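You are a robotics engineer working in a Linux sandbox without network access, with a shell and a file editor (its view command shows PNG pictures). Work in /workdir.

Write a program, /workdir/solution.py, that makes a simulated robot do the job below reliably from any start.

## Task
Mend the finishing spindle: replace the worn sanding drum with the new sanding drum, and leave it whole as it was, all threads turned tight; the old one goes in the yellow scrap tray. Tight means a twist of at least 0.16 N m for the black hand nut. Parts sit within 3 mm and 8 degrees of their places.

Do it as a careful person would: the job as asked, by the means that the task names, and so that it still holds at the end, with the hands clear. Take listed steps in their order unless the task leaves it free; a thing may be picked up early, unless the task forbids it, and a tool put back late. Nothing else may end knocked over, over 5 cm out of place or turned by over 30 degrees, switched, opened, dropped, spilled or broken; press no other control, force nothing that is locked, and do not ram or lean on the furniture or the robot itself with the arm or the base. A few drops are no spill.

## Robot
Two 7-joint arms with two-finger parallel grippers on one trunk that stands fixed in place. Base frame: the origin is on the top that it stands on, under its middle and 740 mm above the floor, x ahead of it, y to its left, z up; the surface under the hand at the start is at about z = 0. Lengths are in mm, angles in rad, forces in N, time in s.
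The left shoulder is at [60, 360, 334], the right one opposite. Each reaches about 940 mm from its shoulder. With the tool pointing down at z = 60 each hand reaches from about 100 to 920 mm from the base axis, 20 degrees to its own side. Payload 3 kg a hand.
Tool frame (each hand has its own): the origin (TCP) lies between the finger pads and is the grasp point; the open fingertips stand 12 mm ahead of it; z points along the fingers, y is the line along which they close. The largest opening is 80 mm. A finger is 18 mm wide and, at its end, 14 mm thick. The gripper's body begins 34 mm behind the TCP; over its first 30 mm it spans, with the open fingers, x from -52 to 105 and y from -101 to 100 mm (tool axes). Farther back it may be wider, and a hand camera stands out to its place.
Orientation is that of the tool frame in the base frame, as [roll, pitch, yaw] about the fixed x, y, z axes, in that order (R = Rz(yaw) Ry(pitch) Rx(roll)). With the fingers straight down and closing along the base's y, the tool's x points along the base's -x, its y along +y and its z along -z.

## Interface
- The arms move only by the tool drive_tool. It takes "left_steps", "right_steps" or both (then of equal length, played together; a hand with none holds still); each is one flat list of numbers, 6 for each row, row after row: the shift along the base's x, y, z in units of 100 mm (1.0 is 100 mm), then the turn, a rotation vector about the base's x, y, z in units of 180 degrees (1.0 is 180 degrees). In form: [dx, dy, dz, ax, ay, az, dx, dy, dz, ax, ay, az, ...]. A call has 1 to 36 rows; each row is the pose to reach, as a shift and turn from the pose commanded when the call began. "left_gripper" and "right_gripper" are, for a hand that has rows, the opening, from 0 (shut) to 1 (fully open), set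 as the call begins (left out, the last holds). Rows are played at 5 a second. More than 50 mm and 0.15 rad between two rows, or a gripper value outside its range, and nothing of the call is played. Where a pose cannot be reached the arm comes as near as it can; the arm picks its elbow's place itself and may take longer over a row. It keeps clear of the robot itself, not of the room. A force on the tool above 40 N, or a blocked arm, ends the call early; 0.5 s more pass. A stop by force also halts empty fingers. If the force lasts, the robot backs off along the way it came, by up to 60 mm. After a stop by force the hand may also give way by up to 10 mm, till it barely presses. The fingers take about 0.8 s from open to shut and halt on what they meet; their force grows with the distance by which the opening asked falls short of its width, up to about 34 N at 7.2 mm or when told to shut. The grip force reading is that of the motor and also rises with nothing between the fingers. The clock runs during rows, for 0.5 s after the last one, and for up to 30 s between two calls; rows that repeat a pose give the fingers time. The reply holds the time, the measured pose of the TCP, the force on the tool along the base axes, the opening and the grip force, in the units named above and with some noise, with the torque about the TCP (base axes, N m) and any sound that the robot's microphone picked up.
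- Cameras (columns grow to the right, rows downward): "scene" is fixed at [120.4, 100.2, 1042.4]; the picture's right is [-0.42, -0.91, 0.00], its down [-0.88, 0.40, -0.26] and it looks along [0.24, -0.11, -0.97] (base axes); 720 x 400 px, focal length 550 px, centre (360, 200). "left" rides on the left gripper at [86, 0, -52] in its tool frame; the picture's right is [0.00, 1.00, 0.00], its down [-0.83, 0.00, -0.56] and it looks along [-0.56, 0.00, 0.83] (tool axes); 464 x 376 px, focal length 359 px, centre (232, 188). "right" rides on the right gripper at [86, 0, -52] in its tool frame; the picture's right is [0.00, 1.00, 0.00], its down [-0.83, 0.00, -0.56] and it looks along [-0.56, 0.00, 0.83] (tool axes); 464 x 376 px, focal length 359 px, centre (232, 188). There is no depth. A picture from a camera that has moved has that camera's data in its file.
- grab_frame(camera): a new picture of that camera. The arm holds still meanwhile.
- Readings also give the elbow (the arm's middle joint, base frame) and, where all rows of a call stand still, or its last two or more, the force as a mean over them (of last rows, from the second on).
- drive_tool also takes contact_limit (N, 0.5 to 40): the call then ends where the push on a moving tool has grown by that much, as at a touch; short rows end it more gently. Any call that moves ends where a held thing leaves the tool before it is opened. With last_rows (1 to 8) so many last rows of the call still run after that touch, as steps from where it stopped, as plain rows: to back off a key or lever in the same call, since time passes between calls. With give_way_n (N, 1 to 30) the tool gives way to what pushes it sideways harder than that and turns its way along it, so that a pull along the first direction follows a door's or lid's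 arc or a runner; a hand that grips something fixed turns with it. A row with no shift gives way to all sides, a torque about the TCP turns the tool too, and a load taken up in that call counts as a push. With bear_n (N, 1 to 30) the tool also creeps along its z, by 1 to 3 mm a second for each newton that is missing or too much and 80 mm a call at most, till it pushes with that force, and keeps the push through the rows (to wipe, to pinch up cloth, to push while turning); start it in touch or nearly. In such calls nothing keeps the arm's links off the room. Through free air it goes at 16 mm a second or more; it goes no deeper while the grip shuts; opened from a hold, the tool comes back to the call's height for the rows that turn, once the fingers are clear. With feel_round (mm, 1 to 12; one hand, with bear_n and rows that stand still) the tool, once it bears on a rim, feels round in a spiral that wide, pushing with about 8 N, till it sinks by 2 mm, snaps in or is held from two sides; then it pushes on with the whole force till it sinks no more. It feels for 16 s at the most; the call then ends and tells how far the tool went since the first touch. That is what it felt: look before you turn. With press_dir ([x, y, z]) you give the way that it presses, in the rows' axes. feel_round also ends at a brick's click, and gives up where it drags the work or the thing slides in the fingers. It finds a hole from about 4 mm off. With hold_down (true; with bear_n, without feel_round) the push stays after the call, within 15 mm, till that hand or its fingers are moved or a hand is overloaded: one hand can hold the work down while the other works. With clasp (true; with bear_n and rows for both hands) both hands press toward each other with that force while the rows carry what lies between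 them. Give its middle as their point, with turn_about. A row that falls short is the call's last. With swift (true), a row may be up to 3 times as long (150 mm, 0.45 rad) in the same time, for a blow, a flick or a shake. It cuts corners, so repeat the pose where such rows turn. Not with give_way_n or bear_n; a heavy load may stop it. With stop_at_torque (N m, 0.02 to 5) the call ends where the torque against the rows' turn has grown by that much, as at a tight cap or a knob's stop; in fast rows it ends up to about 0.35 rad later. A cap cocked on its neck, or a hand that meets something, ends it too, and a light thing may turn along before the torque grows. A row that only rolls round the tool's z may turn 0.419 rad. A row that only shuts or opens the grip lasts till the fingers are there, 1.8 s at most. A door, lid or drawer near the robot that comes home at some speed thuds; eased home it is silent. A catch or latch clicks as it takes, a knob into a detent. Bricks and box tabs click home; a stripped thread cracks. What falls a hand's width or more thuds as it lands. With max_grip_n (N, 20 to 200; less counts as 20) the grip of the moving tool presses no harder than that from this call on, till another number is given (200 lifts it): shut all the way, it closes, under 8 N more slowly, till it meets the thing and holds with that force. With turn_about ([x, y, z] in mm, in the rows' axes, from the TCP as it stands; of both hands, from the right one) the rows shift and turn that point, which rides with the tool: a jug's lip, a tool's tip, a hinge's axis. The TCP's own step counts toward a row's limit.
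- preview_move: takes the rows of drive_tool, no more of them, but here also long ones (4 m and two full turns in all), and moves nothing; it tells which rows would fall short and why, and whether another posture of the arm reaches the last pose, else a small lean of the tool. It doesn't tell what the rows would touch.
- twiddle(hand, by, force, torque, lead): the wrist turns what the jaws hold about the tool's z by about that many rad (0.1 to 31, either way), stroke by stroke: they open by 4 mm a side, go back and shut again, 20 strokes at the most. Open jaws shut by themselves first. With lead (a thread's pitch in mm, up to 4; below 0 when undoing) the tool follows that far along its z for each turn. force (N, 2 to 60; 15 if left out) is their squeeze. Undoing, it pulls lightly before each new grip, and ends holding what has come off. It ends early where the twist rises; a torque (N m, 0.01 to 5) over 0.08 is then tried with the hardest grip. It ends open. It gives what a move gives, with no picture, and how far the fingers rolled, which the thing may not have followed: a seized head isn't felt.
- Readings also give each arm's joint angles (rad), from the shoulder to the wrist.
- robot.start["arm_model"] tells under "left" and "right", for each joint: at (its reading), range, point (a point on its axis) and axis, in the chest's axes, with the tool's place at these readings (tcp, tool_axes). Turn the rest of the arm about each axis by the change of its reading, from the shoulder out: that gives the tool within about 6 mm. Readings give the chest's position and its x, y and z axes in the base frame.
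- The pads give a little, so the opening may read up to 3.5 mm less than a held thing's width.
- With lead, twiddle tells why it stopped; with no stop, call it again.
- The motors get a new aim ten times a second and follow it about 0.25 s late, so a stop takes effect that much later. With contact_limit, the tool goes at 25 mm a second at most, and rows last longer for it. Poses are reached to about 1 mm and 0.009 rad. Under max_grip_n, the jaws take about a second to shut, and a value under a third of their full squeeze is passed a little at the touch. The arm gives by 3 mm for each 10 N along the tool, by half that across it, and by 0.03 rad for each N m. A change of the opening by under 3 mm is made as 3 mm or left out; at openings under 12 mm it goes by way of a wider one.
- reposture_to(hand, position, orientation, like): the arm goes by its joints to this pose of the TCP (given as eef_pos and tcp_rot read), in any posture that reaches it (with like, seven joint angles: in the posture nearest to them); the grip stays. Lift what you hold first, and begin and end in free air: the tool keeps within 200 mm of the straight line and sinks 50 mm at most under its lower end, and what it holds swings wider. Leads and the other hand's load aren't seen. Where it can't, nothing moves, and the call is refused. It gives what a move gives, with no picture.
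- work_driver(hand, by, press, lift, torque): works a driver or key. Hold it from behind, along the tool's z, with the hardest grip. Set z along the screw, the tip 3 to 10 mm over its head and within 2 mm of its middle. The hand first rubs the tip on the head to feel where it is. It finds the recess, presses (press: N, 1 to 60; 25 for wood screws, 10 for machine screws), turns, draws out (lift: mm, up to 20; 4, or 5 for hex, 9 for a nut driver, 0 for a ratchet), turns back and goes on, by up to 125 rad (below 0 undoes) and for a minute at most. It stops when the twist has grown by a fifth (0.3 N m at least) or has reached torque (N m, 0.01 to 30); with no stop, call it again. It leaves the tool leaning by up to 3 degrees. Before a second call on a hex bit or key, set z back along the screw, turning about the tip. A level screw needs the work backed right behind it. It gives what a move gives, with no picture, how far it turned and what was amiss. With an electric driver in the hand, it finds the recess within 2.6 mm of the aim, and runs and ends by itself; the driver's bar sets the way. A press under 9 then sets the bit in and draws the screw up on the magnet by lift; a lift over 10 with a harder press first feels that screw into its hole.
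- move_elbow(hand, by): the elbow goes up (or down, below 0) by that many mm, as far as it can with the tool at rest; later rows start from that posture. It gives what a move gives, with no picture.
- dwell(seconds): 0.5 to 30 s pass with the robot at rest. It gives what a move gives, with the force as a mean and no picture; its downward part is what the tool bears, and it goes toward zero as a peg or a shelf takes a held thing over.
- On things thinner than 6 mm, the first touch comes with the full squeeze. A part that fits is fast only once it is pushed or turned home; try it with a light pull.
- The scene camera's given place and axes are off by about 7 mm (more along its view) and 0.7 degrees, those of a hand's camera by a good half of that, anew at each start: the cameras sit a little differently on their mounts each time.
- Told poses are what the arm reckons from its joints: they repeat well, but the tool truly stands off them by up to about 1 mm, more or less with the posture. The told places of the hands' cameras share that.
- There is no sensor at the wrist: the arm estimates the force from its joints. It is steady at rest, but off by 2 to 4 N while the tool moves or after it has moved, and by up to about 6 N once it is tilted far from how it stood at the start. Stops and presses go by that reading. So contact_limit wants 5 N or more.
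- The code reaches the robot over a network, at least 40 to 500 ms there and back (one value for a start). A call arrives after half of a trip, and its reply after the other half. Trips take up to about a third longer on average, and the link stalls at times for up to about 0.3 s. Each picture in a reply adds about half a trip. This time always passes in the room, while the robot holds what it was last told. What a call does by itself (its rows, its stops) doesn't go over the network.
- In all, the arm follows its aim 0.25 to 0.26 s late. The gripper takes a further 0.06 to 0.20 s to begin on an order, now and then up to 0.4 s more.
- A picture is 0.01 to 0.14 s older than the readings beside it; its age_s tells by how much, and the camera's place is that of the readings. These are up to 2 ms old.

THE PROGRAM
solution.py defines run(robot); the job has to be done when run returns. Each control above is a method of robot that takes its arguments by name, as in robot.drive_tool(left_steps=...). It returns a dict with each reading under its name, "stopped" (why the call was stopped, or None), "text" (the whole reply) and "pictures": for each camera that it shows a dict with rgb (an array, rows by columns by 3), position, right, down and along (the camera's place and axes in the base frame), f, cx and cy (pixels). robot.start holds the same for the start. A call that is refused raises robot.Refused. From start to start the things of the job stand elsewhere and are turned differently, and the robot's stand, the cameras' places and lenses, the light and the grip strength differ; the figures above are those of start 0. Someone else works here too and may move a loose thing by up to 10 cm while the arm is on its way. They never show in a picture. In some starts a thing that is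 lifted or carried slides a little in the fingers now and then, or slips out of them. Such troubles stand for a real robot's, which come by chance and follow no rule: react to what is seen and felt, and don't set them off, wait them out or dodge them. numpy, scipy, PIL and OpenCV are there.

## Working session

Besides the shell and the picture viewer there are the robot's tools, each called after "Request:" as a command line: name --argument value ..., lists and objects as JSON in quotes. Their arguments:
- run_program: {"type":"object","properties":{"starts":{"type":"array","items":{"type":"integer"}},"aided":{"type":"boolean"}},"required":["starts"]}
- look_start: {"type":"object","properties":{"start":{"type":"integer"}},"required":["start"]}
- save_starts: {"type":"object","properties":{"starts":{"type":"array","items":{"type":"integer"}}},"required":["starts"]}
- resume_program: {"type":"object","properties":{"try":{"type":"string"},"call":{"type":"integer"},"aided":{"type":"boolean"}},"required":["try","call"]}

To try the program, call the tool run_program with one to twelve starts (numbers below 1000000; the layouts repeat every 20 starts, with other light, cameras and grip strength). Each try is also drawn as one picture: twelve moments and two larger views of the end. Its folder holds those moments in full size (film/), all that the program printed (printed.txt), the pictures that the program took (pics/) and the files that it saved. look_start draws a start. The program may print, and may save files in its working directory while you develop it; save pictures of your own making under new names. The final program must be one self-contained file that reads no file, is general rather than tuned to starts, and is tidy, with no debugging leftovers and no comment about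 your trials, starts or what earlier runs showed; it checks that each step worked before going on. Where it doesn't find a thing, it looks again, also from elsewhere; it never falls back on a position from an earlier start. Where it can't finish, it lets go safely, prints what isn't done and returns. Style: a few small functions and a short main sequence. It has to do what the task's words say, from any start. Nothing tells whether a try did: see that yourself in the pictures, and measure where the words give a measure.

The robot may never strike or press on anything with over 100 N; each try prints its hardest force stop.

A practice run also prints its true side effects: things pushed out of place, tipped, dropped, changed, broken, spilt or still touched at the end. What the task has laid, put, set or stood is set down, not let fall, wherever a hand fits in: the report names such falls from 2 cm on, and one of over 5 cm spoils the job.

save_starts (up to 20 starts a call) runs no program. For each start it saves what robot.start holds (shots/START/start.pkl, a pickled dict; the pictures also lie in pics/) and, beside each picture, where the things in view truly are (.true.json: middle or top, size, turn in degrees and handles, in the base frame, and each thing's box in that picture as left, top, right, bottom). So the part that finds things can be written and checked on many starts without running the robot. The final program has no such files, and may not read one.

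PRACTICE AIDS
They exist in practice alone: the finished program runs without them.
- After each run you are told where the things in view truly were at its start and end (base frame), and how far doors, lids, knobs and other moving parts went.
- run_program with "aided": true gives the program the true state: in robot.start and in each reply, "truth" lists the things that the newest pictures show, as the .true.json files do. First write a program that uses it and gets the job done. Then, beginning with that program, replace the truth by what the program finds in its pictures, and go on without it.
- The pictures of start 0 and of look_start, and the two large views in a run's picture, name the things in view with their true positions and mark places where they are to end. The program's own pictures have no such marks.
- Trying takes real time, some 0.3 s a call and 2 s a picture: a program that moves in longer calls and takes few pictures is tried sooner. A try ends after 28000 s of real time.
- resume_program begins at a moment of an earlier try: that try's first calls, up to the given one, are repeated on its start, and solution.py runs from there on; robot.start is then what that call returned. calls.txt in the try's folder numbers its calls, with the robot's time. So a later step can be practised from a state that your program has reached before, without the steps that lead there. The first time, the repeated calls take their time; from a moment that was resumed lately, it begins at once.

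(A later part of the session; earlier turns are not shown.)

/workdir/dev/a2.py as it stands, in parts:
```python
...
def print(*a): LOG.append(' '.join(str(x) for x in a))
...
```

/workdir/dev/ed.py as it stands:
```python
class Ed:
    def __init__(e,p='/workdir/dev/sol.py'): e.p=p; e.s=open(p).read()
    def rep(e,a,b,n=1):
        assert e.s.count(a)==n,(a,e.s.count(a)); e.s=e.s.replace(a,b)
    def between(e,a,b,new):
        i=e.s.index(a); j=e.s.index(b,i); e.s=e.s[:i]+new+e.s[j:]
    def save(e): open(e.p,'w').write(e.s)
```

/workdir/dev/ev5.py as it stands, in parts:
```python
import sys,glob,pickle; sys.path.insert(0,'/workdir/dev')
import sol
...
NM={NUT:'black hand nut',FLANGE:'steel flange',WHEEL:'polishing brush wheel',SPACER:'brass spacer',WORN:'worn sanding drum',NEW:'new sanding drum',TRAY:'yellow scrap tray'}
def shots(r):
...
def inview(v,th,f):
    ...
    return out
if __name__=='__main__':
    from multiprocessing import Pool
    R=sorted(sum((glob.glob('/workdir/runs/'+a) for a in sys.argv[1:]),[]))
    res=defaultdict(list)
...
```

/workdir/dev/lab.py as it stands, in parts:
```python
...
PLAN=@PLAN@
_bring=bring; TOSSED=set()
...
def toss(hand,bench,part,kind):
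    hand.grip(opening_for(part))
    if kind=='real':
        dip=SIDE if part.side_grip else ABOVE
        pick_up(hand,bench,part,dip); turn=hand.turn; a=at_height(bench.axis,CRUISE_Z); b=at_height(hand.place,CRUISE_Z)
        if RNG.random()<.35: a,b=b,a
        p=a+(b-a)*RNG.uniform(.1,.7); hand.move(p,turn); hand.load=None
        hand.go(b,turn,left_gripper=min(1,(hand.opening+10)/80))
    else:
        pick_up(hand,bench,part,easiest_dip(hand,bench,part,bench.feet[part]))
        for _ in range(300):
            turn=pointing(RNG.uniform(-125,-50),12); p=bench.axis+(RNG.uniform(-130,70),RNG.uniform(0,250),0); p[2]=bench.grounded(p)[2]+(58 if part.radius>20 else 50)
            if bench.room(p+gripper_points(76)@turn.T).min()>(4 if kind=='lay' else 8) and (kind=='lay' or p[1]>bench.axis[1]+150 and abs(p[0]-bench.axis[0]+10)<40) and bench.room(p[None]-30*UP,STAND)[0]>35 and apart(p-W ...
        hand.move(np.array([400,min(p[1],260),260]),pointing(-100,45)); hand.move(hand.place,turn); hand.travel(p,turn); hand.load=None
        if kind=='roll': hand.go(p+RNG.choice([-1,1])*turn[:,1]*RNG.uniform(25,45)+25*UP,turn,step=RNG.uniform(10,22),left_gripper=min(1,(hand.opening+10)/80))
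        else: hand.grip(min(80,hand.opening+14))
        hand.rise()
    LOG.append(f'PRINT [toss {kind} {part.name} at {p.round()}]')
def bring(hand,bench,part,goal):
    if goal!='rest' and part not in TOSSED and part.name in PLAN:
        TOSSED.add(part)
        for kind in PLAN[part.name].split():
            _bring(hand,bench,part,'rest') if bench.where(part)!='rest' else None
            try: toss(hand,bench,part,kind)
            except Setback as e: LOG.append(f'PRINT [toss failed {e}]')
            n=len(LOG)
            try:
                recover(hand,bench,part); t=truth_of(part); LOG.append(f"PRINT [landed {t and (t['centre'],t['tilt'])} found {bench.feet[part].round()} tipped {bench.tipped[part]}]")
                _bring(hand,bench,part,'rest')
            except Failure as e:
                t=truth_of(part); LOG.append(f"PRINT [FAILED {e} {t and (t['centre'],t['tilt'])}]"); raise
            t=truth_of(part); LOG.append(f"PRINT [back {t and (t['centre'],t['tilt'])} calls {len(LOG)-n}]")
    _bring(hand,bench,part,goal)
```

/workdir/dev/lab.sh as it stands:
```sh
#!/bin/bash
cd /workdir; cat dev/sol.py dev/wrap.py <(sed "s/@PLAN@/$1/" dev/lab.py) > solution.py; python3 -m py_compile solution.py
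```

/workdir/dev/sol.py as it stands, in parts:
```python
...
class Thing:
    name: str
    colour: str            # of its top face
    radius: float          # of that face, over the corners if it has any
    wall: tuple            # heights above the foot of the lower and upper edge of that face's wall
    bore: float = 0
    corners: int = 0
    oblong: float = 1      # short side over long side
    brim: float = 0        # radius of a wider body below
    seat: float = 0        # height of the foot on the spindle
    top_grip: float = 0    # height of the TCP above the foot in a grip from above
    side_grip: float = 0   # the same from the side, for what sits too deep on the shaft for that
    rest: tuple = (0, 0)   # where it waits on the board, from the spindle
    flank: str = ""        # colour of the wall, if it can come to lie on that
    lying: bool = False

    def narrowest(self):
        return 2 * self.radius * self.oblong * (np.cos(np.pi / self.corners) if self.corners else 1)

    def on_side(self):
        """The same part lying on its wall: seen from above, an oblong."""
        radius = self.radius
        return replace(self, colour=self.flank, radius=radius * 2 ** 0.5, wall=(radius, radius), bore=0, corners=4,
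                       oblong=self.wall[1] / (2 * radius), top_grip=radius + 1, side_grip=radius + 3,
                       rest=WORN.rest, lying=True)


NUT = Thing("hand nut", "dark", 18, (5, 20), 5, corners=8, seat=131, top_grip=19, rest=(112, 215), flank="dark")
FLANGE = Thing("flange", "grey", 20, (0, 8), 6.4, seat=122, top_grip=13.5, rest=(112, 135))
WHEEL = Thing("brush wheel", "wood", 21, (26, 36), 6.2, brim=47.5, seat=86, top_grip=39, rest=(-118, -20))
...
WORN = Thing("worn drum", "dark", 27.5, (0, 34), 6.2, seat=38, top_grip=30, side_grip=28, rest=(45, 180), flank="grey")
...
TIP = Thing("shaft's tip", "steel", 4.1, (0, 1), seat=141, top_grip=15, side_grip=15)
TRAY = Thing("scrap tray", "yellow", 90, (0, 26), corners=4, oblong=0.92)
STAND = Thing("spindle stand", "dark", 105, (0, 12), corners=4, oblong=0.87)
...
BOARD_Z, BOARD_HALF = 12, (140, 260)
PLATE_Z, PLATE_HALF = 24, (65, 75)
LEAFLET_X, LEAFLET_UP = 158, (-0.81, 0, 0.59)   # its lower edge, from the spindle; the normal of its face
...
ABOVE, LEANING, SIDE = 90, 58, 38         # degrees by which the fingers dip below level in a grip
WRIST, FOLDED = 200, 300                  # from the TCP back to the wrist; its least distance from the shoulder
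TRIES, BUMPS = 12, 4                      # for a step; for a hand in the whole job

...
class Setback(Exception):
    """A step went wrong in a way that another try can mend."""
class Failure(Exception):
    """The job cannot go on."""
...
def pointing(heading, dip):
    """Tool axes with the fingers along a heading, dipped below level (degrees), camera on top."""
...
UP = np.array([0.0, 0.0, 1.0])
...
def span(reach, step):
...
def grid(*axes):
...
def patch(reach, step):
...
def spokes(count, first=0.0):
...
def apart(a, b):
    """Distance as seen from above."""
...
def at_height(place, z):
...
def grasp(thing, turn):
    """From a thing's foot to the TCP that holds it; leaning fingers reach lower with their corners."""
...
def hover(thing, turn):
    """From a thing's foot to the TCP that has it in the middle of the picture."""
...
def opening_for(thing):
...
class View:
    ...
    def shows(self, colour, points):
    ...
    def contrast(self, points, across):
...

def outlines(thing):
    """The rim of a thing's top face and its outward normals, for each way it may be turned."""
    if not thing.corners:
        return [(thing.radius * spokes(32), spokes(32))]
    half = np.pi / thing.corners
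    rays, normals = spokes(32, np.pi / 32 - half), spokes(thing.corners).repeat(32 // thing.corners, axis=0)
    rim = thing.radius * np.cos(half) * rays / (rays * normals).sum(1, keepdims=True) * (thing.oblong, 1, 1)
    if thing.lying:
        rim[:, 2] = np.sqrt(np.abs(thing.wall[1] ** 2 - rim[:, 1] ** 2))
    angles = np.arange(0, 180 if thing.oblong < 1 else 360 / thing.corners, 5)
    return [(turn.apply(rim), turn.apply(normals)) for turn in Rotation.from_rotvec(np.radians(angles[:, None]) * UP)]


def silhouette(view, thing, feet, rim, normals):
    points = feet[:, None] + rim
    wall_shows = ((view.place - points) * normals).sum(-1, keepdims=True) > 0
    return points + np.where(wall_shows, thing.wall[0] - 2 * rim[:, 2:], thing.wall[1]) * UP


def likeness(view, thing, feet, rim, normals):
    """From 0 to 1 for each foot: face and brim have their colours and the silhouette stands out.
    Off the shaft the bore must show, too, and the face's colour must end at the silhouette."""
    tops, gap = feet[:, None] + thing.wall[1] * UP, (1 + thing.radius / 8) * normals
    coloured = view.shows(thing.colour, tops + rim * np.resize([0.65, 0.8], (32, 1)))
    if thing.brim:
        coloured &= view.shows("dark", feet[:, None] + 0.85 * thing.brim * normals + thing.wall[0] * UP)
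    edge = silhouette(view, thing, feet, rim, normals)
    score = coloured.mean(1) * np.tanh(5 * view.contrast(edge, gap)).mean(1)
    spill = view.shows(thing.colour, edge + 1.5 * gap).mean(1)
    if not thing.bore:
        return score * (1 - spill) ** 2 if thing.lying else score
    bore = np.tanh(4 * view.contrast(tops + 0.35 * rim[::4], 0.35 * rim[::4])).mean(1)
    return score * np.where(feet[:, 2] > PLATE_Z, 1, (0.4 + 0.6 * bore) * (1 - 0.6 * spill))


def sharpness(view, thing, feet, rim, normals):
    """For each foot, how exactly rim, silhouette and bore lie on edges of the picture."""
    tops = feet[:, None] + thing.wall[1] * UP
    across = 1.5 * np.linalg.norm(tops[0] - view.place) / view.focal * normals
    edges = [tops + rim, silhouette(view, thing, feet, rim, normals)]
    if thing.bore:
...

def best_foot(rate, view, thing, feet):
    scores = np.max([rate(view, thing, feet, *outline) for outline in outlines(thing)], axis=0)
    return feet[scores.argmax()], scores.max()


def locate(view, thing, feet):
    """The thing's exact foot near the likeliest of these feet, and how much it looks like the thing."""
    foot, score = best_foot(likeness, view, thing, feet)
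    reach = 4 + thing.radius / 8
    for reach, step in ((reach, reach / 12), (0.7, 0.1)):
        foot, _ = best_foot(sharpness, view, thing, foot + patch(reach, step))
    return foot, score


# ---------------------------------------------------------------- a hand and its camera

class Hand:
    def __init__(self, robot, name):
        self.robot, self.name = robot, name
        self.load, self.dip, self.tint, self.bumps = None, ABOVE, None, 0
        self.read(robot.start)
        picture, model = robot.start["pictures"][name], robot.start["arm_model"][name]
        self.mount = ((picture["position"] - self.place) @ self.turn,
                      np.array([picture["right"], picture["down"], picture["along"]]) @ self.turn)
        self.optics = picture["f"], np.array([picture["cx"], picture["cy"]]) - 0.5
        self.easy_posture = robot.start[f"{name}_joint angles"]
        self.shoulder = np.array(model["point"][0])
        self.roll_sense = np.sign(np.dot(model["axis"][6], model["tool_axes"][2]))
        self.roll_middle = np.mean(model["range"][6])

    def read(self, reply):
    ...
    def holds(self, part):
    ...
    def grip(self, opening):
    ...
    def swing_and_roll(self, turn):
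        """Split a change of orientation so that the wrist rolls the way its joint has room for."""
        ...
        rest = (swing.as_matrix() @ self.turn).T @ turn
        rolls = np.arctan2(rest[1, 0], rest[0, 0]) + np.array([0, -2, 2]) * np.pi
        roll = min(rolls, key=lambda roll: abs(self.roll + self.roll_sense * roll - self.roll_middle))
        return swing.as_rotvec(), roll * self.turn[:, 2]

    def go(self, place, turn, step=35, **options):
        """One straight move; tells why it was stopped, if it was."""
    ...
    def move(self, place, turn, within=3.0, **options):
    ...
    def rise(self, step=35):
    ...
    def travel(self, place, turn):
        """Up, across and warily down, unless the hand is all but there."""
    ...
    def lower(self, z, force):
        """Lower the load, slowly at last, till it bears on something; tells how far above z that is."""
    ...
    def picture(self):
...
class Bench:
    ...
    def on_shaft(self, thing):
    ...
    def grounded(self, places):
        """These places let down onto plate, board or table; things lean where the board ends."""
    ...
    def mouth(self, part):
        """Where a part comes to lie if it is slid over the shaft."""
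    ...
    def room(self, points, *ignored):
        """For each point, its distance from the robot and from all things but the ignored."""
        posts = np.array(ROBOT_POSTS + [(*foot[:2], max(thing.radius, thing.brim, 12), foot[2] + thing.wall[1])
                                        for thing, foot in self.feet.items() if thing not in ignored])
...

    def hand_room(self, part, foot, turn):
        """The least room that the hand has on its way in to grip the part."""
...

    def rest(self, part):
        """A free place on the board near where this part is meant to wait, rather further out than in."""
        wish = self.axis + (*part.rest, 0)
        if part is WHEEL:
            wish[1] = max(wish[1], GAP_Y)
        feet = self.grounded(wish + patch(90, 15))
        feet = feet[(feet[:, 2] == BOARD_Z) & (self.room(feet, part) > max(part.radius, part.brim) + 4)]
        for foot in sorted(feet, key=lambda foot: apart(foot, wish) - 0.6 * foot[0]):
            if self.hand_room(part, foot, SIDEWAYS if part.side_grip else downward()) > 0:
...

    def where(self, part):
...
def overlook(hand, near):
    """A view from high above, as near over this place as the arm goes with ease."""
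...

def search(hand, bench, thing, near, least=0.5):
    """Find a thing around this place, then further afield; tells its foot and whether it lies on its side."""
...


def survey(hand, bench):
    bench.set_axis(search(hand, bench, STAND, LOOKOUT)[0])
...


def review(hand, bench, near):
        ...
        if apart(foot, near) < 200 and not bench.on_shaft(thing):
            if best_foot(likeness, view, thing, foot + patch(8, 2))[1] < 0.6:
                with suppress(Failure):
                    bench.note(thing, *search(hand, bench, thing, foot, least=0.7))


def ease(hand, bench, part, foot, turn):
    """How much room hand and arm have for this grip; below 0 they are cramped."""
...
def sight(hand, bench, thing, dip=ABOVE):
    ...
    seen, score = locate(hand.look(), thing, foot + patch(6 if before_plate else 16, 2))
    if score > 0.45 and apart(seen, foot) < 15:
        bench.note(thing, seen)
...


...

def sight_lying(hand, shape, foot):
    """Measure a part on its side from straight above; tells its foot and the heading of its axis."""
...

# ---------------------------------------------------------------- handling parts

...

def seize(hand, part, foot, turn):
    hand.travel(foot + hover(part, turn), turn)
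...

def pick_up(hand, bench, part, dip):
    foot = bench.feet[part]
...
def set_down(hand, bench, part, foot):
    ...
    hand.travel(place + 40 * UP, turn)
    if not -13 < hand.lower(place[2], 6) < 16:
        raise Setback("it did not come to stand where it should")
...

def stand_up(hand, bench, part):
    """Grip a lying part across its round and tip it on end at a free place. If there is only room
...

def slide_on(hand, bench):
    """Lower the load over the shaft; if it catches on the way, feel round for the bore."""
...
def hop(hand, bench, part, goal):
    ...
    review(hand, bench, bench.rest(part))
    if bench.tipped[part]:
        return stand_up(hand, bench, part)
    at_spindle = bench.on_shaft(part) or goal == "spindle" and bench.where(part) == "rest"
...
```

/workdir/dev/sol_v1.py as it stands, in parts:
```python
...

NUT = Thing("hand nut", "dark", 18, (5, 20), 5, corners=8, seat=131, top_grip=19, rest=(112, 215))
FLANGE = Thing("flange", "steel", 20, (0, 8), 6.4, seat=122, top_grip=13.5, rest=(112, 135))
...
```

```bash
cd /workdir && cp dev/sol.py dev/sol_v052.py && cat > tmp/p1.py <<'E'
import sys; sys.path.insert(0,'/workdir/dev')
from ed import Ed
e=Ed()
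e.between('''    lying: bool = False
''','''NUT = Thing(''','''    lean: float = 0        # degrees off upright, if it is propped up on something
    lying: bool = False

    def narrowest(self):
        return 2 * self.radius * self.oblong * (np.cos(np.pi / self.corners) if self.corners else 1)

    def reach(self):
        return max(self.radius, self.brim)

    def fallen(self):
        """Its shapes after a fall: propped up, or lying on its wall, when from above it is an oblong."""
        radius, lift = self.radius, self.reach() * np.tan(np.radians(25))
        if self.bore:
            yield replace(self, lean=25, wall=(self.wall[0] + lift, self.wall[1] + lift), corners=0,
                          top_grip=self.top_grip + 0.7 * lift)
        if self.flank:
            yield replace(self, lying=True, colour=self.flank, radius=radius * 2 ** 0.5, wall=(radius, radius), bore=0,
                          corners=4, oblong=self.wall[1] / (2 * radius), top_grip=radius + 5, side_grip=radius + 5,
                          rest=WORN.rest)


''')
e.rep(''', rest=(112, 215), flank="dark")''',''', rest=(112, 215))''')
e.rep("TRIES, BUMPS = 12, 4  ","TRIES, BUMPS = 12, 6  ")
e.between('def outlines(thing):','def best_foot(','''def outlines(thing):
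    """The rim of a thing's top face, its outward normals and its axis, for each way it may be turned."""
    rim, normals, yaws = thing.radius * spokes(32), spokes(32), np.arange(0, 360, 30 if thing.lean else 360)
    if thing.corners:
        half, yaws = np.pi / thing.corners, np.arange(0, 180 if thing.oblong < 1 else 360 / thing.corners, 5)
        rays, normals = spokes(32, np.pi / 32 - half), spokes(thing.corners).repeat(32 // thing.corners, axis=0)
        rim = thing.radius * np.cos(half) * rays / (rays * normals).sum(1, keepdims=True) * (thing.oblong, 1, 1)
    if thing.lying:
        rim[:, 2] = np.sqrt(np.abs(thing.wall[1] ** 2 - rim[:, 1] ** 2))
    turns = Rotation.from_euler("yz", grid([thing.lean], yaws), degrees=True)
    return [(turn.apply(rim), turn.apply(normals), turn.apply(UP)) for turn in turns]


def silhouette(view, thing, feet, rim, normals, axis):
    points = feet[:, None] + rim
    wall_shows = ((view.place - points) * normals).sum(-1, keepdims=True) > 0
    return points + np.where(wall_shows, thing.wall[0] - 2 * rim @ axis[:, None], thing.wall[1]) * axis


def likeness(view, thing, feet, rim, normals, axis):
    """From 0 to 1 for each foot: face and brim have their colours and the silhouette stands out.
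    Off the shaft the bore must show, too, and the face's colour must end at the silhouette."""
    tops, gap = feet[:, None] + thing.wall[1] * axis, (1 + thing.radius / 8) * normals
    coloured = view.shows(thing.colour, tops + rim * np.resize([0.65, 0.8], (32, 1)))
    if thing.brim:
        coloured &= view.shows("dark", feet[:, None] + 0.85 * thing.brim * normals + thing.wall[0] * axis)
    edge = silhouette(view, thing, feet, rim, normals, axis)
    score = coloured.mean(1) * np.tanh(5 * view.contrast(edge, gap)).mean(1)
    spill = view.shows(thing.colour, edge + 1.5 * gap).mean(1)
    if not thing.bore:
        return score * (1 - spill) ** 2 if thing.lying else score
    bore = np.tanh(4 * view.contrast(tops + 0.35 * rim[::4], 0.35 * rim[::4])).mean(1)
    return score * np.where(feet[:, 2] > PLATE_Z, 1, (0.4 + 0.6 * bore) * (1 - 0.6 * spill))


def sharpness(view, thing, feet, rim, normals, axis):
    """For each foot, how exactly rim, silhouette and bore lie on edges of the picture."""
    tops = feet[:, None] + thing.wall[1] * axis
    across = 1.5 * np.linalg.norm(tops[0] - view.place) / view.focal * normals
    edges = [tops + rim, silhouette(view, thing, feet, rim, normals, axis)]
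    if thing.bore:
        edges.append(tops + rim * thing.bore / thing.radius)
    return sum(np.sqrt(view.contrast(edge, across) + 0.05).mean(1) for edge in edges)


''')
e.rep('''    return foot, score


# ---------------------------------------------------------------- a hand''','''    return foot, score


def recognise(view, thing, feet):
    """As locate, but tells the shape too: a fallen one only if that is clear and the upright one is not."""
    finds = [(*locate(view, thing, feet), thing)]
    if finds[0][1] < CLEAR:
        fallen = [(*locate(view, shape, feet[feet[:, 2] <= PLATE_Z]), shape) for shape in thing.fallen()]
        finds += [find for find in fallen if find[1] > LIKELY]
    return max(finds, key=lambda find: find[1])


# ---------------------------------------------------------------- a hand''')
e.rep('''TRIES, BUMPS =''','''FAINT, LIKELY, CLEAR = 0.45, 0.68, 0.78   # degrees of likeness
TRIES, BUMPS =''')
e.rep('''        self.roll_middle = np.mean(model["range"][6])
''','')
e.rep("self.roll_sense * roll - self.roll_middle","self.roll_sense * roll - self.easy_posture[6]")
e.rep("max(thing.radius, thing.brim, 12)","max(thing.reach(), 12)")
e.rep('''    def rest(self, part):''','''    def free(self, part, feet, margin=0):
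        """For each foot, whether the part would stand flat on the board there and touch nothing."""
        return (feet[:, 2] == BOARD_Z) & (self.room(feet, part) > part.reach() + margin)

    def askew(self, part):
        return not self.on_shaft(part) and (self.tipped[part] or not self.free(part, self.feet[part][None], -3)[0])

    def rest(self, part):''')
e.rep('''        if part is WHEEL:
            wish[1]''','''        if part.name == WHEEL.name:
            wish[1]''')
e.rep('''        feet = feet[(feet[:, 2] == BOARD_Z) & (self.room(feet, part) > max(part.radius, part.brim) + 4)]
        for foot in sorted(feet, key''','''        for foot in sorted(feet[self.free(part, feet, 4)], key''')
e.between('def search(','def survey(','''def search(hand, bench, thing, near, least=FAINT):
    """Find a thing around this place, then further afield; tells its foot and whether it is tipped."""
    finds = []
    for shift in grid([0, -80], [0, -150, 150], [0]):
        view, step = overlook(hand, near + shift), max(4, thing.radius / 10)
        feet = at_height(hand.place, BOARD_Z) + grid(span(240, step), span(280, step), [0])
        if thing is not STAND:
            feet = bench.grounded(feet[feet[:, 0] < bench.axis[0] + LEAFLET_X])
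            feet = feet[bench.room(feet + thing.wall[1] * UP, thing, TRAY, STAND) > thing.radius - 10]
        if thing.seat and bench.room(bench.mouth(thing)[None], thing, TIP) > -3:
            feet = np.vstack([feet, bench.mouth(thing) + patch(4, 2)])
        finds.append(recognise(view, thing, feet))
        foot, score, shape = max(finds, key=lambda find: find[1])
        if score > CLEAR:
            break
    if score < least:
        raise Failure(f"the {thing.name} is nowhere to be seen")
    return foot, shape is not thing


''')
e.rep("least=0.7))","least=LIKELY))")
e.rep("    if score > 0.45 and apart","    if score > FAINT and apart")
e.between('def sight_lying(','# ---------------------------------------------------------------- handling','''def sight_askew(hand, part, foot):
    """Measure a part from straight above, where its height does not matter. Tells its shape,
    the place under its middle and the heading in which it is tipped."""
    view = overlook(hand, foot + (60, 0, 0))
    foot, score, shape = recognise(view, part, foot + patch(24, 2))
    if score < FAINT:
        raise Setback("it was not where it had been")
    _, normals, axis = max(outlines(shape), key=lambda outline: sharpness(view, shape, foot[None], *outline)[0])
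    return shape, foot + at_height(np.mean(shape.wall) * axis, 0), np.degrees(np.arctan2(*normals[0, 1::-1]))


''')
e.between('def seize(','def pick_up(','''def seize(hand, part, foot, turn, slack=0):
    """Grip a part. The fingers may come down on something beside it by up to slack before they are there."""
    place = foot + grasp(part, turn)
    hand.travel(foot + hover(part, turn), turn)
    try:
        hand.move(place, turn, within=0.5, step=8, contact_limit=8)
    except Setback:
        if np.linalg.norm(hand.place - place) >= slack:
            raise
        hand.move(hand.place + 2 * UP, turn)
    hand.grip(0)
    if not hand.holds(part):
        raise Setback("the fingers missed it")


''')
e.rep("    if not -13 < hand.lower(place[2], 6) < 16:","    if hand.lower(place[2], 6) > 18:")
e.between('def stand_up(','def slide_on(','''def retrieve(hand, bench, part):
    """Take a part that may be askew to a free place. One that lies is gripped across its round and tipped
    on end; if there is only room to grip its faces, it gets there still lying, for the next try."""
    shape, foot, heading = sight_askew(hand, part, bench.feet.pop(part))
    grips = [(dip, pointing(heading + yaw + skew, dip))
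             for skew in (0, -20, 20) for dip in (ABOVE, LEANING, SIDE) for yaw in (0, 180, 90, 270)]
    grips = [(dip, turn) for dip, turn in grips if turn[:2, 0] @ (hand.shoulder - foot)[:2] > 0]
    dip, turn = max(grips, key=lambda grip: min(0, ease(hand, bench, shape, foot, grip[1])))
    if bench.hand_room(shape, foot + 10 * UP, turn) < -4:
        raise Failure(f"there is no room for the hand at the {part.name}")
    hand.grip(opening_for(shape))
    seize(hand, shape, foot, turn, slack=14)
    if shape.lying:
        dip = SIDE if dip == ABOVE else dip + ABOVE - SIDE
    hand.load, hand.dip = shape, dip
    hand.rise(step=12)
    set_down(hand, bench, part, bench.rest(shape))


''')
e.rep('''    if bench.tipped[part]:
        return stand_up(hand, bench, part)''','''    if bench.askew(part):
        return retrieve(hand, bench, part)''')
e.save()
E
python3 tmp/p1.py && python3 -m py_compile dev/sol.py && cat > dev/ev9.py <<'E'
import sys; sys.path.insert(0,'/workdir/dev')
from ev5 import *
# true cases: loose parts that are tilted or on the plate
def ev(r):
    out=[]; last={}
    for i,s,v,now,known in shots(r):
        if s['p'][2]<350 or 'axis' not in known: continue
        b=Bench(); b.axis=known['axis']
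        for t in s['truth'] or []:
            th=[k for k,n in NM.items() if n==t['name'] and k.seat]
            if not th: continue
            th=th[0]; c=np.array(t['centre']); tilt=min(t['tilt'],180-t['tilt'])
            if apart(c,b.axis)<10 or not inview(v,th,now[th]): continue
            if not (5<tilt<80 or tilt<=5 and now[th][2]>20): continue
            key=(th.name,tuple((c/5).round())); last[key]=last.get(key,0)+1
            if last[key]>4: continue
            feet=b.grounded(c)+patch(24,2); L=[]
            for sh in (th,*th.fallen()):
                f,sc=locate(v,sh,feet)
                _,n,ax=max(outlines(sh),key=lambda o:sharpness(v,sh,f[None],*o)[0])
                f=f+at_height(np.mean(sh.wall)*ax,0)
                L.append(f"{sc:.2f} {(f-c)[:2].round().astype(int)}"+(f" h{np.degrees(np.arctan2(n[0,1],n[0,0])):.0f}" if sh.lean else ''))
            out.append(f"{r[-12:]}#{i} {th.name} tilt {tilt} off {(c-b.axis).round().astype(int)} cam {(v.place-c)[:2].round().astype(int)} | "+' | '.join(L))
    return out
if __name__=='__main__':
    from multiprocessing import Pool
    R=sorted(sum((glob.glob('/workdir/runs/'+a) for a in sys.argv[1:]),[]))
    for o in Pool(2).map(ev,R): print('\n'.join(o))
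E
time python3 dev/ev9.py '05[12]*'
```

```text
051_start400#36 worn drum tilt 0 off [17 59 41] cam [-33 123] | 0.58 [0 0] | 0.64 [6 0] h150 | 0.16 [-12 -32]
051_start400#37 worn drum tilt 0 off [17 59 41] cam [-34 -27] | 0.61 [0 1] | 0.67 [6 3] h-150 | 0.11 [  4 -24]
051_start400#39 worn drum tilt 0 off [17 59 41] cam [-101  122] | 0.65 [0 0] | 0.68 [2 9] h-120 | 0.19 [-12  28]
051_start400#40 worn drum tilt 0 off [17 59 41] cam [-100  -28] | 0.66 [0 0] | 0.76 [ 2 -6] h120 | 0.11 [-17 -15]
051_start404#25 worn drum tilt 78 off [-100  279   30] cam [  38 -175] | 0.43 [-5 -1] | 0.49 [ 2 -3] h-150 | 0.86 [ 6 -2]
051_start404#26 worn drum tilt 78 off [-100  279   30] cam [ 93 -98] | 0.22 [ 3 -2] | 0.25 [ 9 -1] h0 | 0.93 [7 1]
051_start408#63 new drum tilt 8 off [10 49 45] cam [-33 140] | 0.66 [ 1 -1] | 0.68 [-5  6] h-30 | 0.17 [ 4 20]
051_start408#64 new drum tilt 8 off [10 49 45] cam [-33 -10] | 0.61 [3 1] | 0.67 [-2 -5] h60 | 0.05 [-11  -2]
051_start408#66 new drum tilt 8 off [10 49 45] cam [-96 139] | 0.64 [ 1 -1] | 0.69 [7 2] h180 | 0.30 [-18   4]
051_start408#67 new drum tilt 8 off [10 49 45] cam [-96  -9] | 0.64 [1 1] | 0.82 [7 1] h180 | 0.25 [-12  -3]
051_start408#73 new drum tilt 0 off [13 62 41] cam [-35 124] | 0.65 [ 1 -2] | 0.71 [ 7 -3] h150 | 0.25 [-1 20]
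051_start408#74 new drum tilt 0 off [13 62 41] cam [-35 -26] | 0.66 [ 1 -2] | 0.69 [ 1 -9] h90 | 0.00 [-21 -17]
051_start408#76 new drum tilt 0 off [13 62 41] cam [-109  125] | 0.72 [ 1 -2] | 0.79 [ 5 -3] h150 | 0.36 [-7 23]
051_start408#77 new drum tilt 0 off [13 62 41] cam [-108  -25] | 0.70 [ 1 -2] | 0.81 [ 6 -3] h180 | 0.22 [-6 -7]
051_start408#92 spacer tilt 0 off [51 21 31] cam [-73  92] | 1.00 [ 1 -2] | 1.00 [ 1 -3] h120 | 0.88 [-3  0]
051_start408#93 spacer tilt 0 off [51 21 31] cam [-73  86] | 1.00 [ 1 -1] | 1.00 [ 1 -3] h120 | 0.87 [-2  0]
051_start408#95 spacer tilt 0 off [51 21 31] cam [-72  87] | 1.00 [ 1 -2] | 1.00 [ 1 -3] h120 | 0.85 [-3  1]
051_start408#97 spacer tilt 0 off [51 21 31] cam [-72  87] | 1.00 [ 0 -2] | 1.00 [ 1 -3] h120 | 0.88 [-3  1]
051_start408#115 hand nut tilt 0 off [37 73 34] cam [-59 145] | 0.67 [ 1 -2] | 0.67 [ 2 -1] h120
051_start408#116 hand nut tilt 0 off [37 73 34] cam [-60  -4] | 0.74 [ 1 -1] | 0.71 [ 3 -1] h180
051_start408#118 hand nut tilt 0 off [37 73 34] cam [-59 146] | 0.68 [ 1 -1] | 0.67 [2 0] h150
051_start408#119 hand nut tilt 0 off [37 73 34] cam [-59  -4] | 0.74 [ 1 -1] | 0.70 [ 3 -1] h180

052_start403#32 worn drum tilt 34 off [12 98 41] cam [-65 -99] | 0.72 [-3  6] | 0.83 [2 3] h180 | 0.32 [3 3]
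052_start403#34 worn drum tilt 34 off [12 98 41] cam [-65  51] | 0.73 [-4  4] | 0.73 [1 1] h150 | 0.21 [-1  1]
052_start403#35 worn drum tilt 34 off [12 98 41] cam [-145  -99] | 0.75 [-2  6] | 0.79 [-2 -2] h120 | 0.15 [  9 -13]
052_start403#37 worn drum tilt 34 off [12 98 41] cam [-144   50] | 0.79 [-3  3] | 0.79 [1 4] h180 | 0.04 [-21   4]
052_start403#40 worn drum tilt 18 off [ 10 102  36] cam [-33  77] | 0.69 [-3 -3] | 0.71 [ 3 -1] h180 | 0.11 [7 8]
052_start403#58 new drum tilt 35 off [12 80 41] cam [-65 -81] | 0.55 [1 1] | 0.69 [ 0 -1] h90 | 0.64 [ 1 -9]
052_start403#59 new drum tilt 35 off [12 80 41] cam [ -65 -230] | 0.33 [2 3] | 0.47 [2 0] h90 | 0.80 [  1 -13]
052_start403#60 new drum tilt 35 off [12 80 41] cam [-34  99] | 0.85 [1 6] | 0.90 [ 6 11] h-150 | 0.40 [-7 -7]
052_start403#61 new drum tilt 35 off [12 80 41] cam [-54 -12] | 0.73 [2 9] | 0.81 [ 1 -1] h90 | 0.56 [ -1 -14]
052_start405#36 worn drum tilt 0 off [17 64 41] cam [-16 124] | 0.57 [-2  0] | 0.60 [-2  9] h-90 | 0.15 [-14 -33]
052_start405#37 worn drum tilt 0 off [17 64 41] cam [-16 -25] | 0.59 [-1  0] | 0.64 [-2 -7] h90 | 0.07 [-5  7]
052_start405#39 worn drum tilt 0 off [17 64 41] cam [-96 124] | 0.60 [-1  0] | 0.66 [ 1 10] h-120 | 0.14 [-16 -31]
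052_start405#40 worn drum tilt 0 off [17 64 41] cam [-96 -26] | 0.59 [-2  0] | 0.68 [-1 -6] h120 | 0.10 [-20  -5]
052_start405#50 worn drum tilt 0 off [17 61 41] cam [-49   6] | 0.57 [-1  1] | 0.64 [ 2 -5] h120 | 0.10 [-24 -13]
052_start405#51 worn drum tilt 0 off [17 61 41] cam [ -48 -144] | 0.72 [-1  0] | 0.75 [ 1 -9] h120 | 0.13 [-15 -18]
052_start405#52 worn drum tilt 0 off [17 61 41] cam [-49 156] | 0.54 [-1  1] | 0.62 [6 4] h180 | 0.17 [-16 -31]
052_start405#53 worn drum tilt 0 off [17 61 41] cam [-124    6] | 0.64 [-1  1] | 0.71 [ 0 -5] h120 | 0.12 [-15 -21]
052_start405#155 flange tilt 33 off [59 76 25] cam [-25  62] | 0.94 [0 0] | 0.94 [0 1] h-150
052_start405#156 flange tilt 33 off [59 76 25] cam [-27  61] | 0.94 [ 0 -1] | 0.94 [1 1] h-150
052_start405#158 flange tilt 33 off [59 76 25] cam [-26  61] | 0.94 [0 0] | 0.94 [0 2] h-150
052_start406#30 worn drum tilt 19 off [ 36 136  36] cam [ -89 -132] | 0.99 [4 2] | 0.99 [ 5 -5] h120 | 0.35 [ 3 -4]
052_start406#31 worn drum tilt 19 off [ 36 136  36] cam [-57  47] | 1.00 [3 0] | 1.00 [ 5 -4] h120 | 0.12 [ 0 -1]
052_start406#32 worn drum tilt 19 off [ 36 136  36] cam [-60 -29] | 0.99 [3 3] | 0.99 [ 4 -4] h120 | 0.25 [ 3 -4]
052_start406#54 new drum tilt 0 off [18 72 41] cam [-72 -70] | 0.71 [ 2 -3] | 0.83 [7 0] h-150 | 0.15 [3 3]
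052_start406#55 new drum tilt 0 off [18 72 41] cam [ -72 -180] | 0.79 [ 3 -3] | 0.90 [5 0] h-120 | 0.46 [  0 -12]
052_start406#56 new drum tilt 0 off [18 72 41] cam [-41 112] | 0.58 [ 1 -2] | 0.66 [ 7 -3] h150 | 0.24 [-8 12]
052_start406#57 new drum tilt 0 off [18 72 41] cam [-48   5] | 0.56 [ 2 -2] | 0.63 [ 1 -9] h90 | 0.00 [-27 -26]
052_start406#66 new drum tilt 3 off [21 83 42] cam [-43 104] | 0.57 [ 3 -5] | 0.58 [2 4] h-90 | 0.26 [ 4 11]
052_start406#67 new drum tilt 3 off [21 83 42] cam [-45 -46] | 0.73 [ 4 -1] | 0.76 [9 2] h-150 | 0.00 [-34 -27]
052_start406#69 new drum tilt 3 off [21 83 42] cam [-109  104] | 0.63 [ 5 -6] | 0.62 [ 9 -8] h150 | 0.36 [ 3 10]
052_start406#70 new drum tilt 3 off [21 83 42] cam [-108  -46] | 0.75 [ 6 -2] | 0.84 [9 1] h-150 | 0.15 [6 5]
052_start412#25 worn drum tilt 28 off [ 24 110  39] cam [-27  73] | 0.85 [-6  0] | 0.88 [1 2] h180 | 0.19 [8 0]
052_start412#26 worn drum tilt 28 off [ 24 110  39] cam [-27 -77] | 0.87 [-4  3] | 0.96 [1 1] h180 | 0.24 [1 0]
052_start412#27 worn drum tilt 28 off [ 24 110  39] cam [-27 223] | 0.65 [-6 -2] | 0.71 [2 2] h180 | 0.30 [0 5]
052_start412#28 worn drum tilt 28 off [ 24 110  39] cam [-82  74] | 0.88 [-4  1] | 0.89 [1 2] h180 | 0.06 [1 0]
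052_start412#55 worn drum tilt 0 off [24 64 41] cam [-18 119] | 0.62 [1 1] | 0.68 [7 0] h150 | 0.13 [-13 -29]
052_start412#56 worn drum tilt 0 off [24 64 41] cam [-18 -30] | 0.57 [1 1] | 0.67 [ 0 -6] h90 | 0.08 [-15 -16]
052_start412#58 worn drum tilt 0 off [24 64 41] cam [-83 120] | 0.66 [1 1] | 0.69 [ 0 -3] h90 | 0.13 [-17 -26]
052_start412#59 worn drum tilt 0 off [24 64 41] cam [-83 -30] | 0.62 [0 1] | 0.70 [-1 -6] h90 | 0.08 [-16 -16]
052_start412#93 new drum tilt 25 off [ 28 127  39] cam [ -76 -129] | 0.85 [-1  9] | 1.00 [1 0] h120 | 0.58 [0 0]
052_start412#94 new drum tilt 25 off [ 28 127  39] cam [-33  50] | 1.00 [-1  6] | 1.00 [2 1] h120 | 0.31 [1 2]
052_start412#95 new drum tilt 25 off [ 28 127  39] cam [-31 -23] | 1.00 [-2  7] | 1.00 [1 1] h120 | 0.43 [ 3 -9]
052_start412#96 new drum tilt 25 off [ 28 127  39] cam [ -32 -174] | 0.76 [-1  6] | 1.00 [1 0] h120 | 0.64 [0 0]
052_start412#114 spacer tilt 0 off [19 49 31] cam [-20  59] | 1.00 [2 1] | 1.00 [ 2 -1] h120 | 0.77 [ 4 -1]
052_start412#115 spacer tilt 0 off [19 49 31] cam [-23  53] | 1.00 [1 0] | 1.00 [ 2 -1] h120 | 0.70 [ 4 -2]
052_start412#238 hand nut tilt 41 off [ 55 190  31] cam [-58 -14] | 0.56 [1 2] | 0.55 [1 0] h120
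052_start412#239 hand nut tilt 41 off [ 55 190  31] cam [ -58 -163] | 0.51 [-1 -3] | 0.62 [ 0 -7] h120
052_start412#240 hand nut tilt 41 off [ 55 190  31] cam [-59 137] | 0.56 [1 0] | 0.49 [-2  0] h30
052_start412#241 hand nut tilt 41 off [ 55 190  31] cam [-114  -14] | 0.52 [2 3] | 0.58 [0 0] h120
052_start412#252 hand nut tilt 11 off [ 62 192  25] cam [-56  -1] | 0.46 [ 1 -1] | 0.50 [ 1 -4] h120
052_start412#253 hand nut tilt 11 off [ 62 192  25] cam [ -55 -152] | 0.45 [ 1 -1] | 0.53 [ 0 -1] h-120
052_start412#254 hand nut tilt 11 off [ 62 192  25] cam [-54 148] | 0.46 [1 0] | 0.49 [-1  5] h120
052_start412#255 hand nut tilt 11 off [ 62 192  25] cam [-121   -2] | 0.37 [ 1 -1] | 0.42 [ 1 -4] h120
052_start412#267 hand nut tilt 49 off [ 40 175  42] cam [-43   2] | 0.54 [ 2 -2] | 0.50 [ 5 14] h-120
052_start412#268 hand nut tilt 49 off [ 40 175  42] cam [ -43 -148] | 0.26 [-3  8] | 0.29 [-4  3] h90
052_start412#269 hand nut tilt 49 off [ 40 175  42] cam [-43 152] | 0.49 [ 0 -6] | 0.62 [ 3 -2] h90
052_start412#270 hand nut tilt 49 off [ 40 175  42] cam [-99   1] | 0.50 [ 4 -1] | 0.51 [4 1] h-150
052_start417#25 worn drum tilt 0 off [18 66 41] cam [-22 117] | 0.58 [-1 -2] | 0.62 [ 5 -3] h150 | 0.09 [-23 -15]
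052_start417#26 worn drum tilt 0 off [18 66 41] cam [-22 -34] | 0.57 [ 0 -2] | 0.67 [ 0 -8] h90 | 0.04 [-3  4]
052_start417#28 worn drum tilt 0 off [18 66 41] cam [-102  117] | 0.62 [ 0 -1] | 0.64 [1 7] h-120 | 0.10 [-25 -15]
052_start417#29 worn drum tilt 0 off [18 66 41] cam [-101  -33] | 0.58 [ 0 -2] | 0.67 [ 1 -8] h120 | 0.07 [-17  -9]
052_start419#25 worn drum tilt 18 off [ 35 136  36] cam [-55  51] | 0.99 [0 5] | 1.00 [2 1] h120 | 0.07 [-4 -5]
052_start419#26 worn drum tilt 18 off [ 35 136  36] cam [-54  48] | 0.99 [0 5] | 1.00 [1 1] h120 | 0.07 [0 4]
052_start419#28 worn drum tilt 18 off [ 35 136  36] cam [-54   6] | 1.00 [-1  6] | 1.00 [4 2] h150 | 0.10 [ 0 -6]
052_start419#29 worn drum tilt 18 off [ 35 136  36] cam [-54  48] | 1.00 [0 5] | 1.00 [2 1] h120 | 0.09 [-1 10]
real	0m24.294s
user	0m40.707s
sys	0m0.819s
```

```bash
cd /workdir && cat > tmp/p2.py <<'E'
import sys; sys.path.insert(0,'/workdir/dev')
from ed import Ed
e=Ed(); old=open('/workdir/dev/sol_v052.py').read()
e.between('def outlines(thing):','def best_foot(',old[old.index('def outlines(thing):'):old.index('def best_foot(')])
e.rep('''    lean: float = 0        # degrees off upright, if it is propped up on something
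''','')
e.between('    def fallen(self):','NUT = Thing(','''    def on_side(self):
        """The same part lying on its wall: seen from above, an oblong."""
        radius = self.radius
        return replace(self, colour=self.flank, radius=radius * 2 ** 0.5, wall=(radius, radius), bore=0, corners=4,
                       oblong=self.wall[1] / (2 * radius), top_grip=radius + 5, side_grip=radius + 5,
                       rest=WORN.rest, lying=True)


''')
e.between('def recognise(','# ---------------------------------------------------------------- a hand','''def recognise(view, thing, feet):
    """As locate, but tells the shape too: lying only if that is likely and upright is not clear."""
    foot, score = locate(view, thing, feet)
    if thing.flank and score < CLEAR:
        lying = locate(view, thing.on_side(), feet[feet[:, 2] <= PLATE_Z])
        if lying[1] > CLEAR:
            return *lying, thing.on_side()
    return foot, score, thing


''')
e.between('def sight_askew(','# ---------------------------------------------------------------- handling','''def sight_askew(hand, part, foot):
    """Measure a part from straight above, where its height does not matter; tells shape, foot and heading."""
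    view = overlook(hand, foot + (60, 0, 0))
    foot, score, shape = recognise(view, part, foot + patch(16, 2))
    if score < FAINT:
        raise Setback("it was not where it had been")
    _, normals = max(outlines(shape), key=lambda outline: sharpness(view, shape, foot[None], *outline)[0])
    return shape, foot, np.degrees(np.arctan2(normals[0, 1], normals[0, 0]))


''')
e.rep("    hand.grip(opening_for(shape))\n","    hand.grip(opening_for(part) + 5)\n")
e.rep('''lying only if that is likely and upright is not clear."""''','''lying only if that is clear and upright is not."""''')
e.rep("FAINT, LIKELY, CLEAR = 0.45, 0.68, 0.78   #","FAINT, LIKELY, CLEAR = 0.45, 0.6, 0.75    #")
e.rep("[1] < 0.6:","[1] < LIKELY:")
e.rep("least=LIKELY))","least=CLEAR))")
e.save()
E
python3 tmp/p2.py && python3 -m py_compile dev/sol.py && python3 - <<'E'
import sys; sys.path.insert(0,'/workdir/dev')
from ev5 import *
# lying parts: how do the upright and lying scores compare
for r in sorted(glob.glob('/workdir/runs/05[012]*'))+sorted(glob.glob('/workdir/runs/049*')):
    seen=defaultdict(list)
    for i,s,v,now,known in shots(r):
        if s['p'][2]<350 or 'axis' not in known: continue
        b=Bench(); b.axis=known['axis']
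        for t in s['truth'] or []:
            th=[k for k,n in NM.items() if n==t['name'] and k.flank]
            if not th or not 75<t['tilt']<105: continue
            th=th[0]; c=np.array(t['centre'])
            if not inview(v,th,now[th]): continue
            feet=b.grounded(c)+patch(12,4)
            seen[(th.name,tuple(((c-b.axis)/10).round().astype(int).tolist()))].append((round(best_foot(likeness,v,th,feet)[1].item(),2),round(best_foot(likeness,v,th.on_side(),feet)[1].item(),2)))
    for k,L in seen.items(): print(r[-12:],k,L[:5])
E
```

```text
Traceback (most recent call last):
  File "<stdin>", line 6, in <module>
  File "/workdir/dev/ev5.py", line 8, in shots
    S=pickle.load(open(r+'/shots.pkl','rb')); M={}; T={}
                  ~~~~^^^^^^^^^^^^^^^^^^^^^
FileNotFoundError: [Errno 2] No such file or directory: '/workdir/runs/050_start0/shots.pkl'
```

```bash
cd /workdir && cat > dev/ev10.py <<'E'
import sys,os; sys.path.insert(0,'/workdir/dev')
from ev5 import *
for r in sorted(sum((glob.glob('/workdir/runs/'+a) for a in sys.argv[1:]),[])):
    if not os.path.exists(r+'/shots.pkl'): continue
    seen=defaultdict(list)
    for i,s,v,now,known in shots(r):
        if s['p'][2]<350 or 'axis' not in known: continue
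        b=Bench(); b.axis=known['axis']
        for t in s['truth'] or []:
            th=[k for k,n in NM.items() if n==t['name'] and k.flank]
            if not th or not 75<t['tilt']<105: continue
            th=th[0]; c=np.array(t['centre'])
            if not inview(v,th,now[th]): continue
            feet=b.grounded(c)+patch(12,4)+(1,1,0)
            seen[(th.name,tuple(((c-b.axis)/10).round().astype(int).tolist()))].append((round(best_foot(likeness,v,th,feet)[1].item(),2),round(best_foot(likeness,v,th.on_side(),feet)[1].item(),2)))
    for k,L in seen.items(): print(r[-12:],k,L[:5])
E
python3 dev/ev10.py '05[12]*'
```

```text
051_start400 ('worn drum', (-2, 18, 4)) [(0.12, 0.88), (0.12, 0.88), (0.15, 0.88), (0.09, 0.88)]
051_start400 ('new drum', (1, 16, 4)) [(0.0, 1.0), (0.0, 1.0), (0.0, 1.0), (0.0, 1.0)]
051_start404 ('worn drum', (-10, 28, 3)) [(0.4, 0.87), (0.23, 0.95), (0.26, 0.9), (0.2, 0.93)]
051_start408 ('worn drum', (-8, 13, 4)) [(0.14, 0.9), (0.23, 0.93), (0.1, 0.9), (0.06, 0.89)]
051_start408 ('worn drum', (4, 18, 4)) [(0.14, 0.94), (0.15, 0.95), (0.15, 0.94), (0.14, 0.94)]
051_start408 ('worn drum', (-1, 12, 4)) [(0.17, 0.88), (0.17, 0.92), (0.2, 0.89), (0.06, 0.92)]
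051_start408 ('new drum', (6, 15, 4)) [(0.02, 1.0), (0.06, 1.0), (0.01, 1.0), (0.02, 1.0)]
052_start403 ('worn drum', (0, 15, 4)) [(0.22, 0.86), (0.12, 0.92), (0.16, 0.94), (0.09, 0.92)]
052_start403 ('worn drum', (1, 18, 4)) [(0.09, 0.91), (0.1, 0.91), (0.14, 0.91), (0.12, 0.92)]
052_start405 ('worn drum', (-1, 24, 4)) [(0.14, 0.9), (0.21, 0.92), (0.12, 0.93), (0.18, 0.94)]
052_start405 ('new drum', (2, 16, 4)) [(0.0, 1.0), (0.0, 1.0), (0.0, 1.0), (0.0, 1.0)]
052_start405 ('new drum', (-5, 9, 4)) [(0.18, 1.0), (0.14, 1.0), (0.14, 1.0), (0.16, 1.0)]
052_start405 ('new drum', (5, 19, 4)) [(0.02, 1.0), (0.02, 1.0), (0.02, 1.0), (0.0, 1.0)]
052_start405 ('spacer', (9, 11, 2)) [(0.62, 0.94), (0.59, 0.91), (0.54, 0.94)]
052_start405 ('spacer', (4, 18, 2)) [(0.56, 0.96), (0.53, 0.97), (0.52, 0.97)]
052_start405 ('spacer', (7, 16, 2)) [(0.55, 1.0), (0.57, 1.0), (0.55, 0.93), (0.53, 0.99)]
052_start406 ('worn drum', (-1, 21, 4)) [(0.21, 0.83), (0.12, 0.9), (0.15, 0.82), (0.12, 0.87)]
052_start412 ('worn drum', (-5, 18, 4)) [(0.19, 0.9), (0.21, 0.91), (0.17, 0.9), (0.13, 0.94)]
052_start412 ('worn drum', (6, 20, 4)) [(0.12, 0.93), (0.15, 0.92), (0.21, 0.89), (0.11, 0.9)]
052_start412 ('new drum', (6, 17, 4)) [(0.0, 1.0), (0.0, 1.0), (0.0, 1.0), (0.0, 1.0)]
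052_start412 ('new drum', (6, 14, 4)) [(0.02, 1.0), (0.0, 1.0), (0.0, 1.0), (0.02, 1.0)]
052_start417 ('worn drum', (0, 15, 4)) [(0.25, 0.84), (0.2, 0.91), (0.13, 0.91), (0.18, 0.9)]
```

```bash
cd /workdir && python3 - <<'E'
import sys; sys.path.insert(0,'/workdir/dev')
from ed import Ed
e=Ed('/workdir/dev/lab.py')
e.rep("hand.go(b,turn,left_gripper=min(1,(hand.opening+10)/80))","hand.go(b,turn,**{hand.name+'_gripper':min(1,(hand.opening+10)/80)})")
e.between("def bring(hand,bench,part,goal):","        for kind in PLAN","""def bring(hand,bench,part,goal):
    if PLAN.get('stop')==part.name: raise Failure('lab end')
    if part not in TOSSED and part.name in PLAN:
        TOSSED.add(part)
""")
e.rep("    _bring(hand,bench,part,goal)\n","    if goal!=bench.where(part): _bring(hand,bench,part,goal)\n")
e.rep("RNG.uniform(.1,.7)","RNG.uniform(0,.7)")
e.save()
E
dev/lab.sh "{'hand nut':'real real real real','flange':'real real real','brush wheel':'real real real','stop':'spacer'}"
```

```text
(no output)
```

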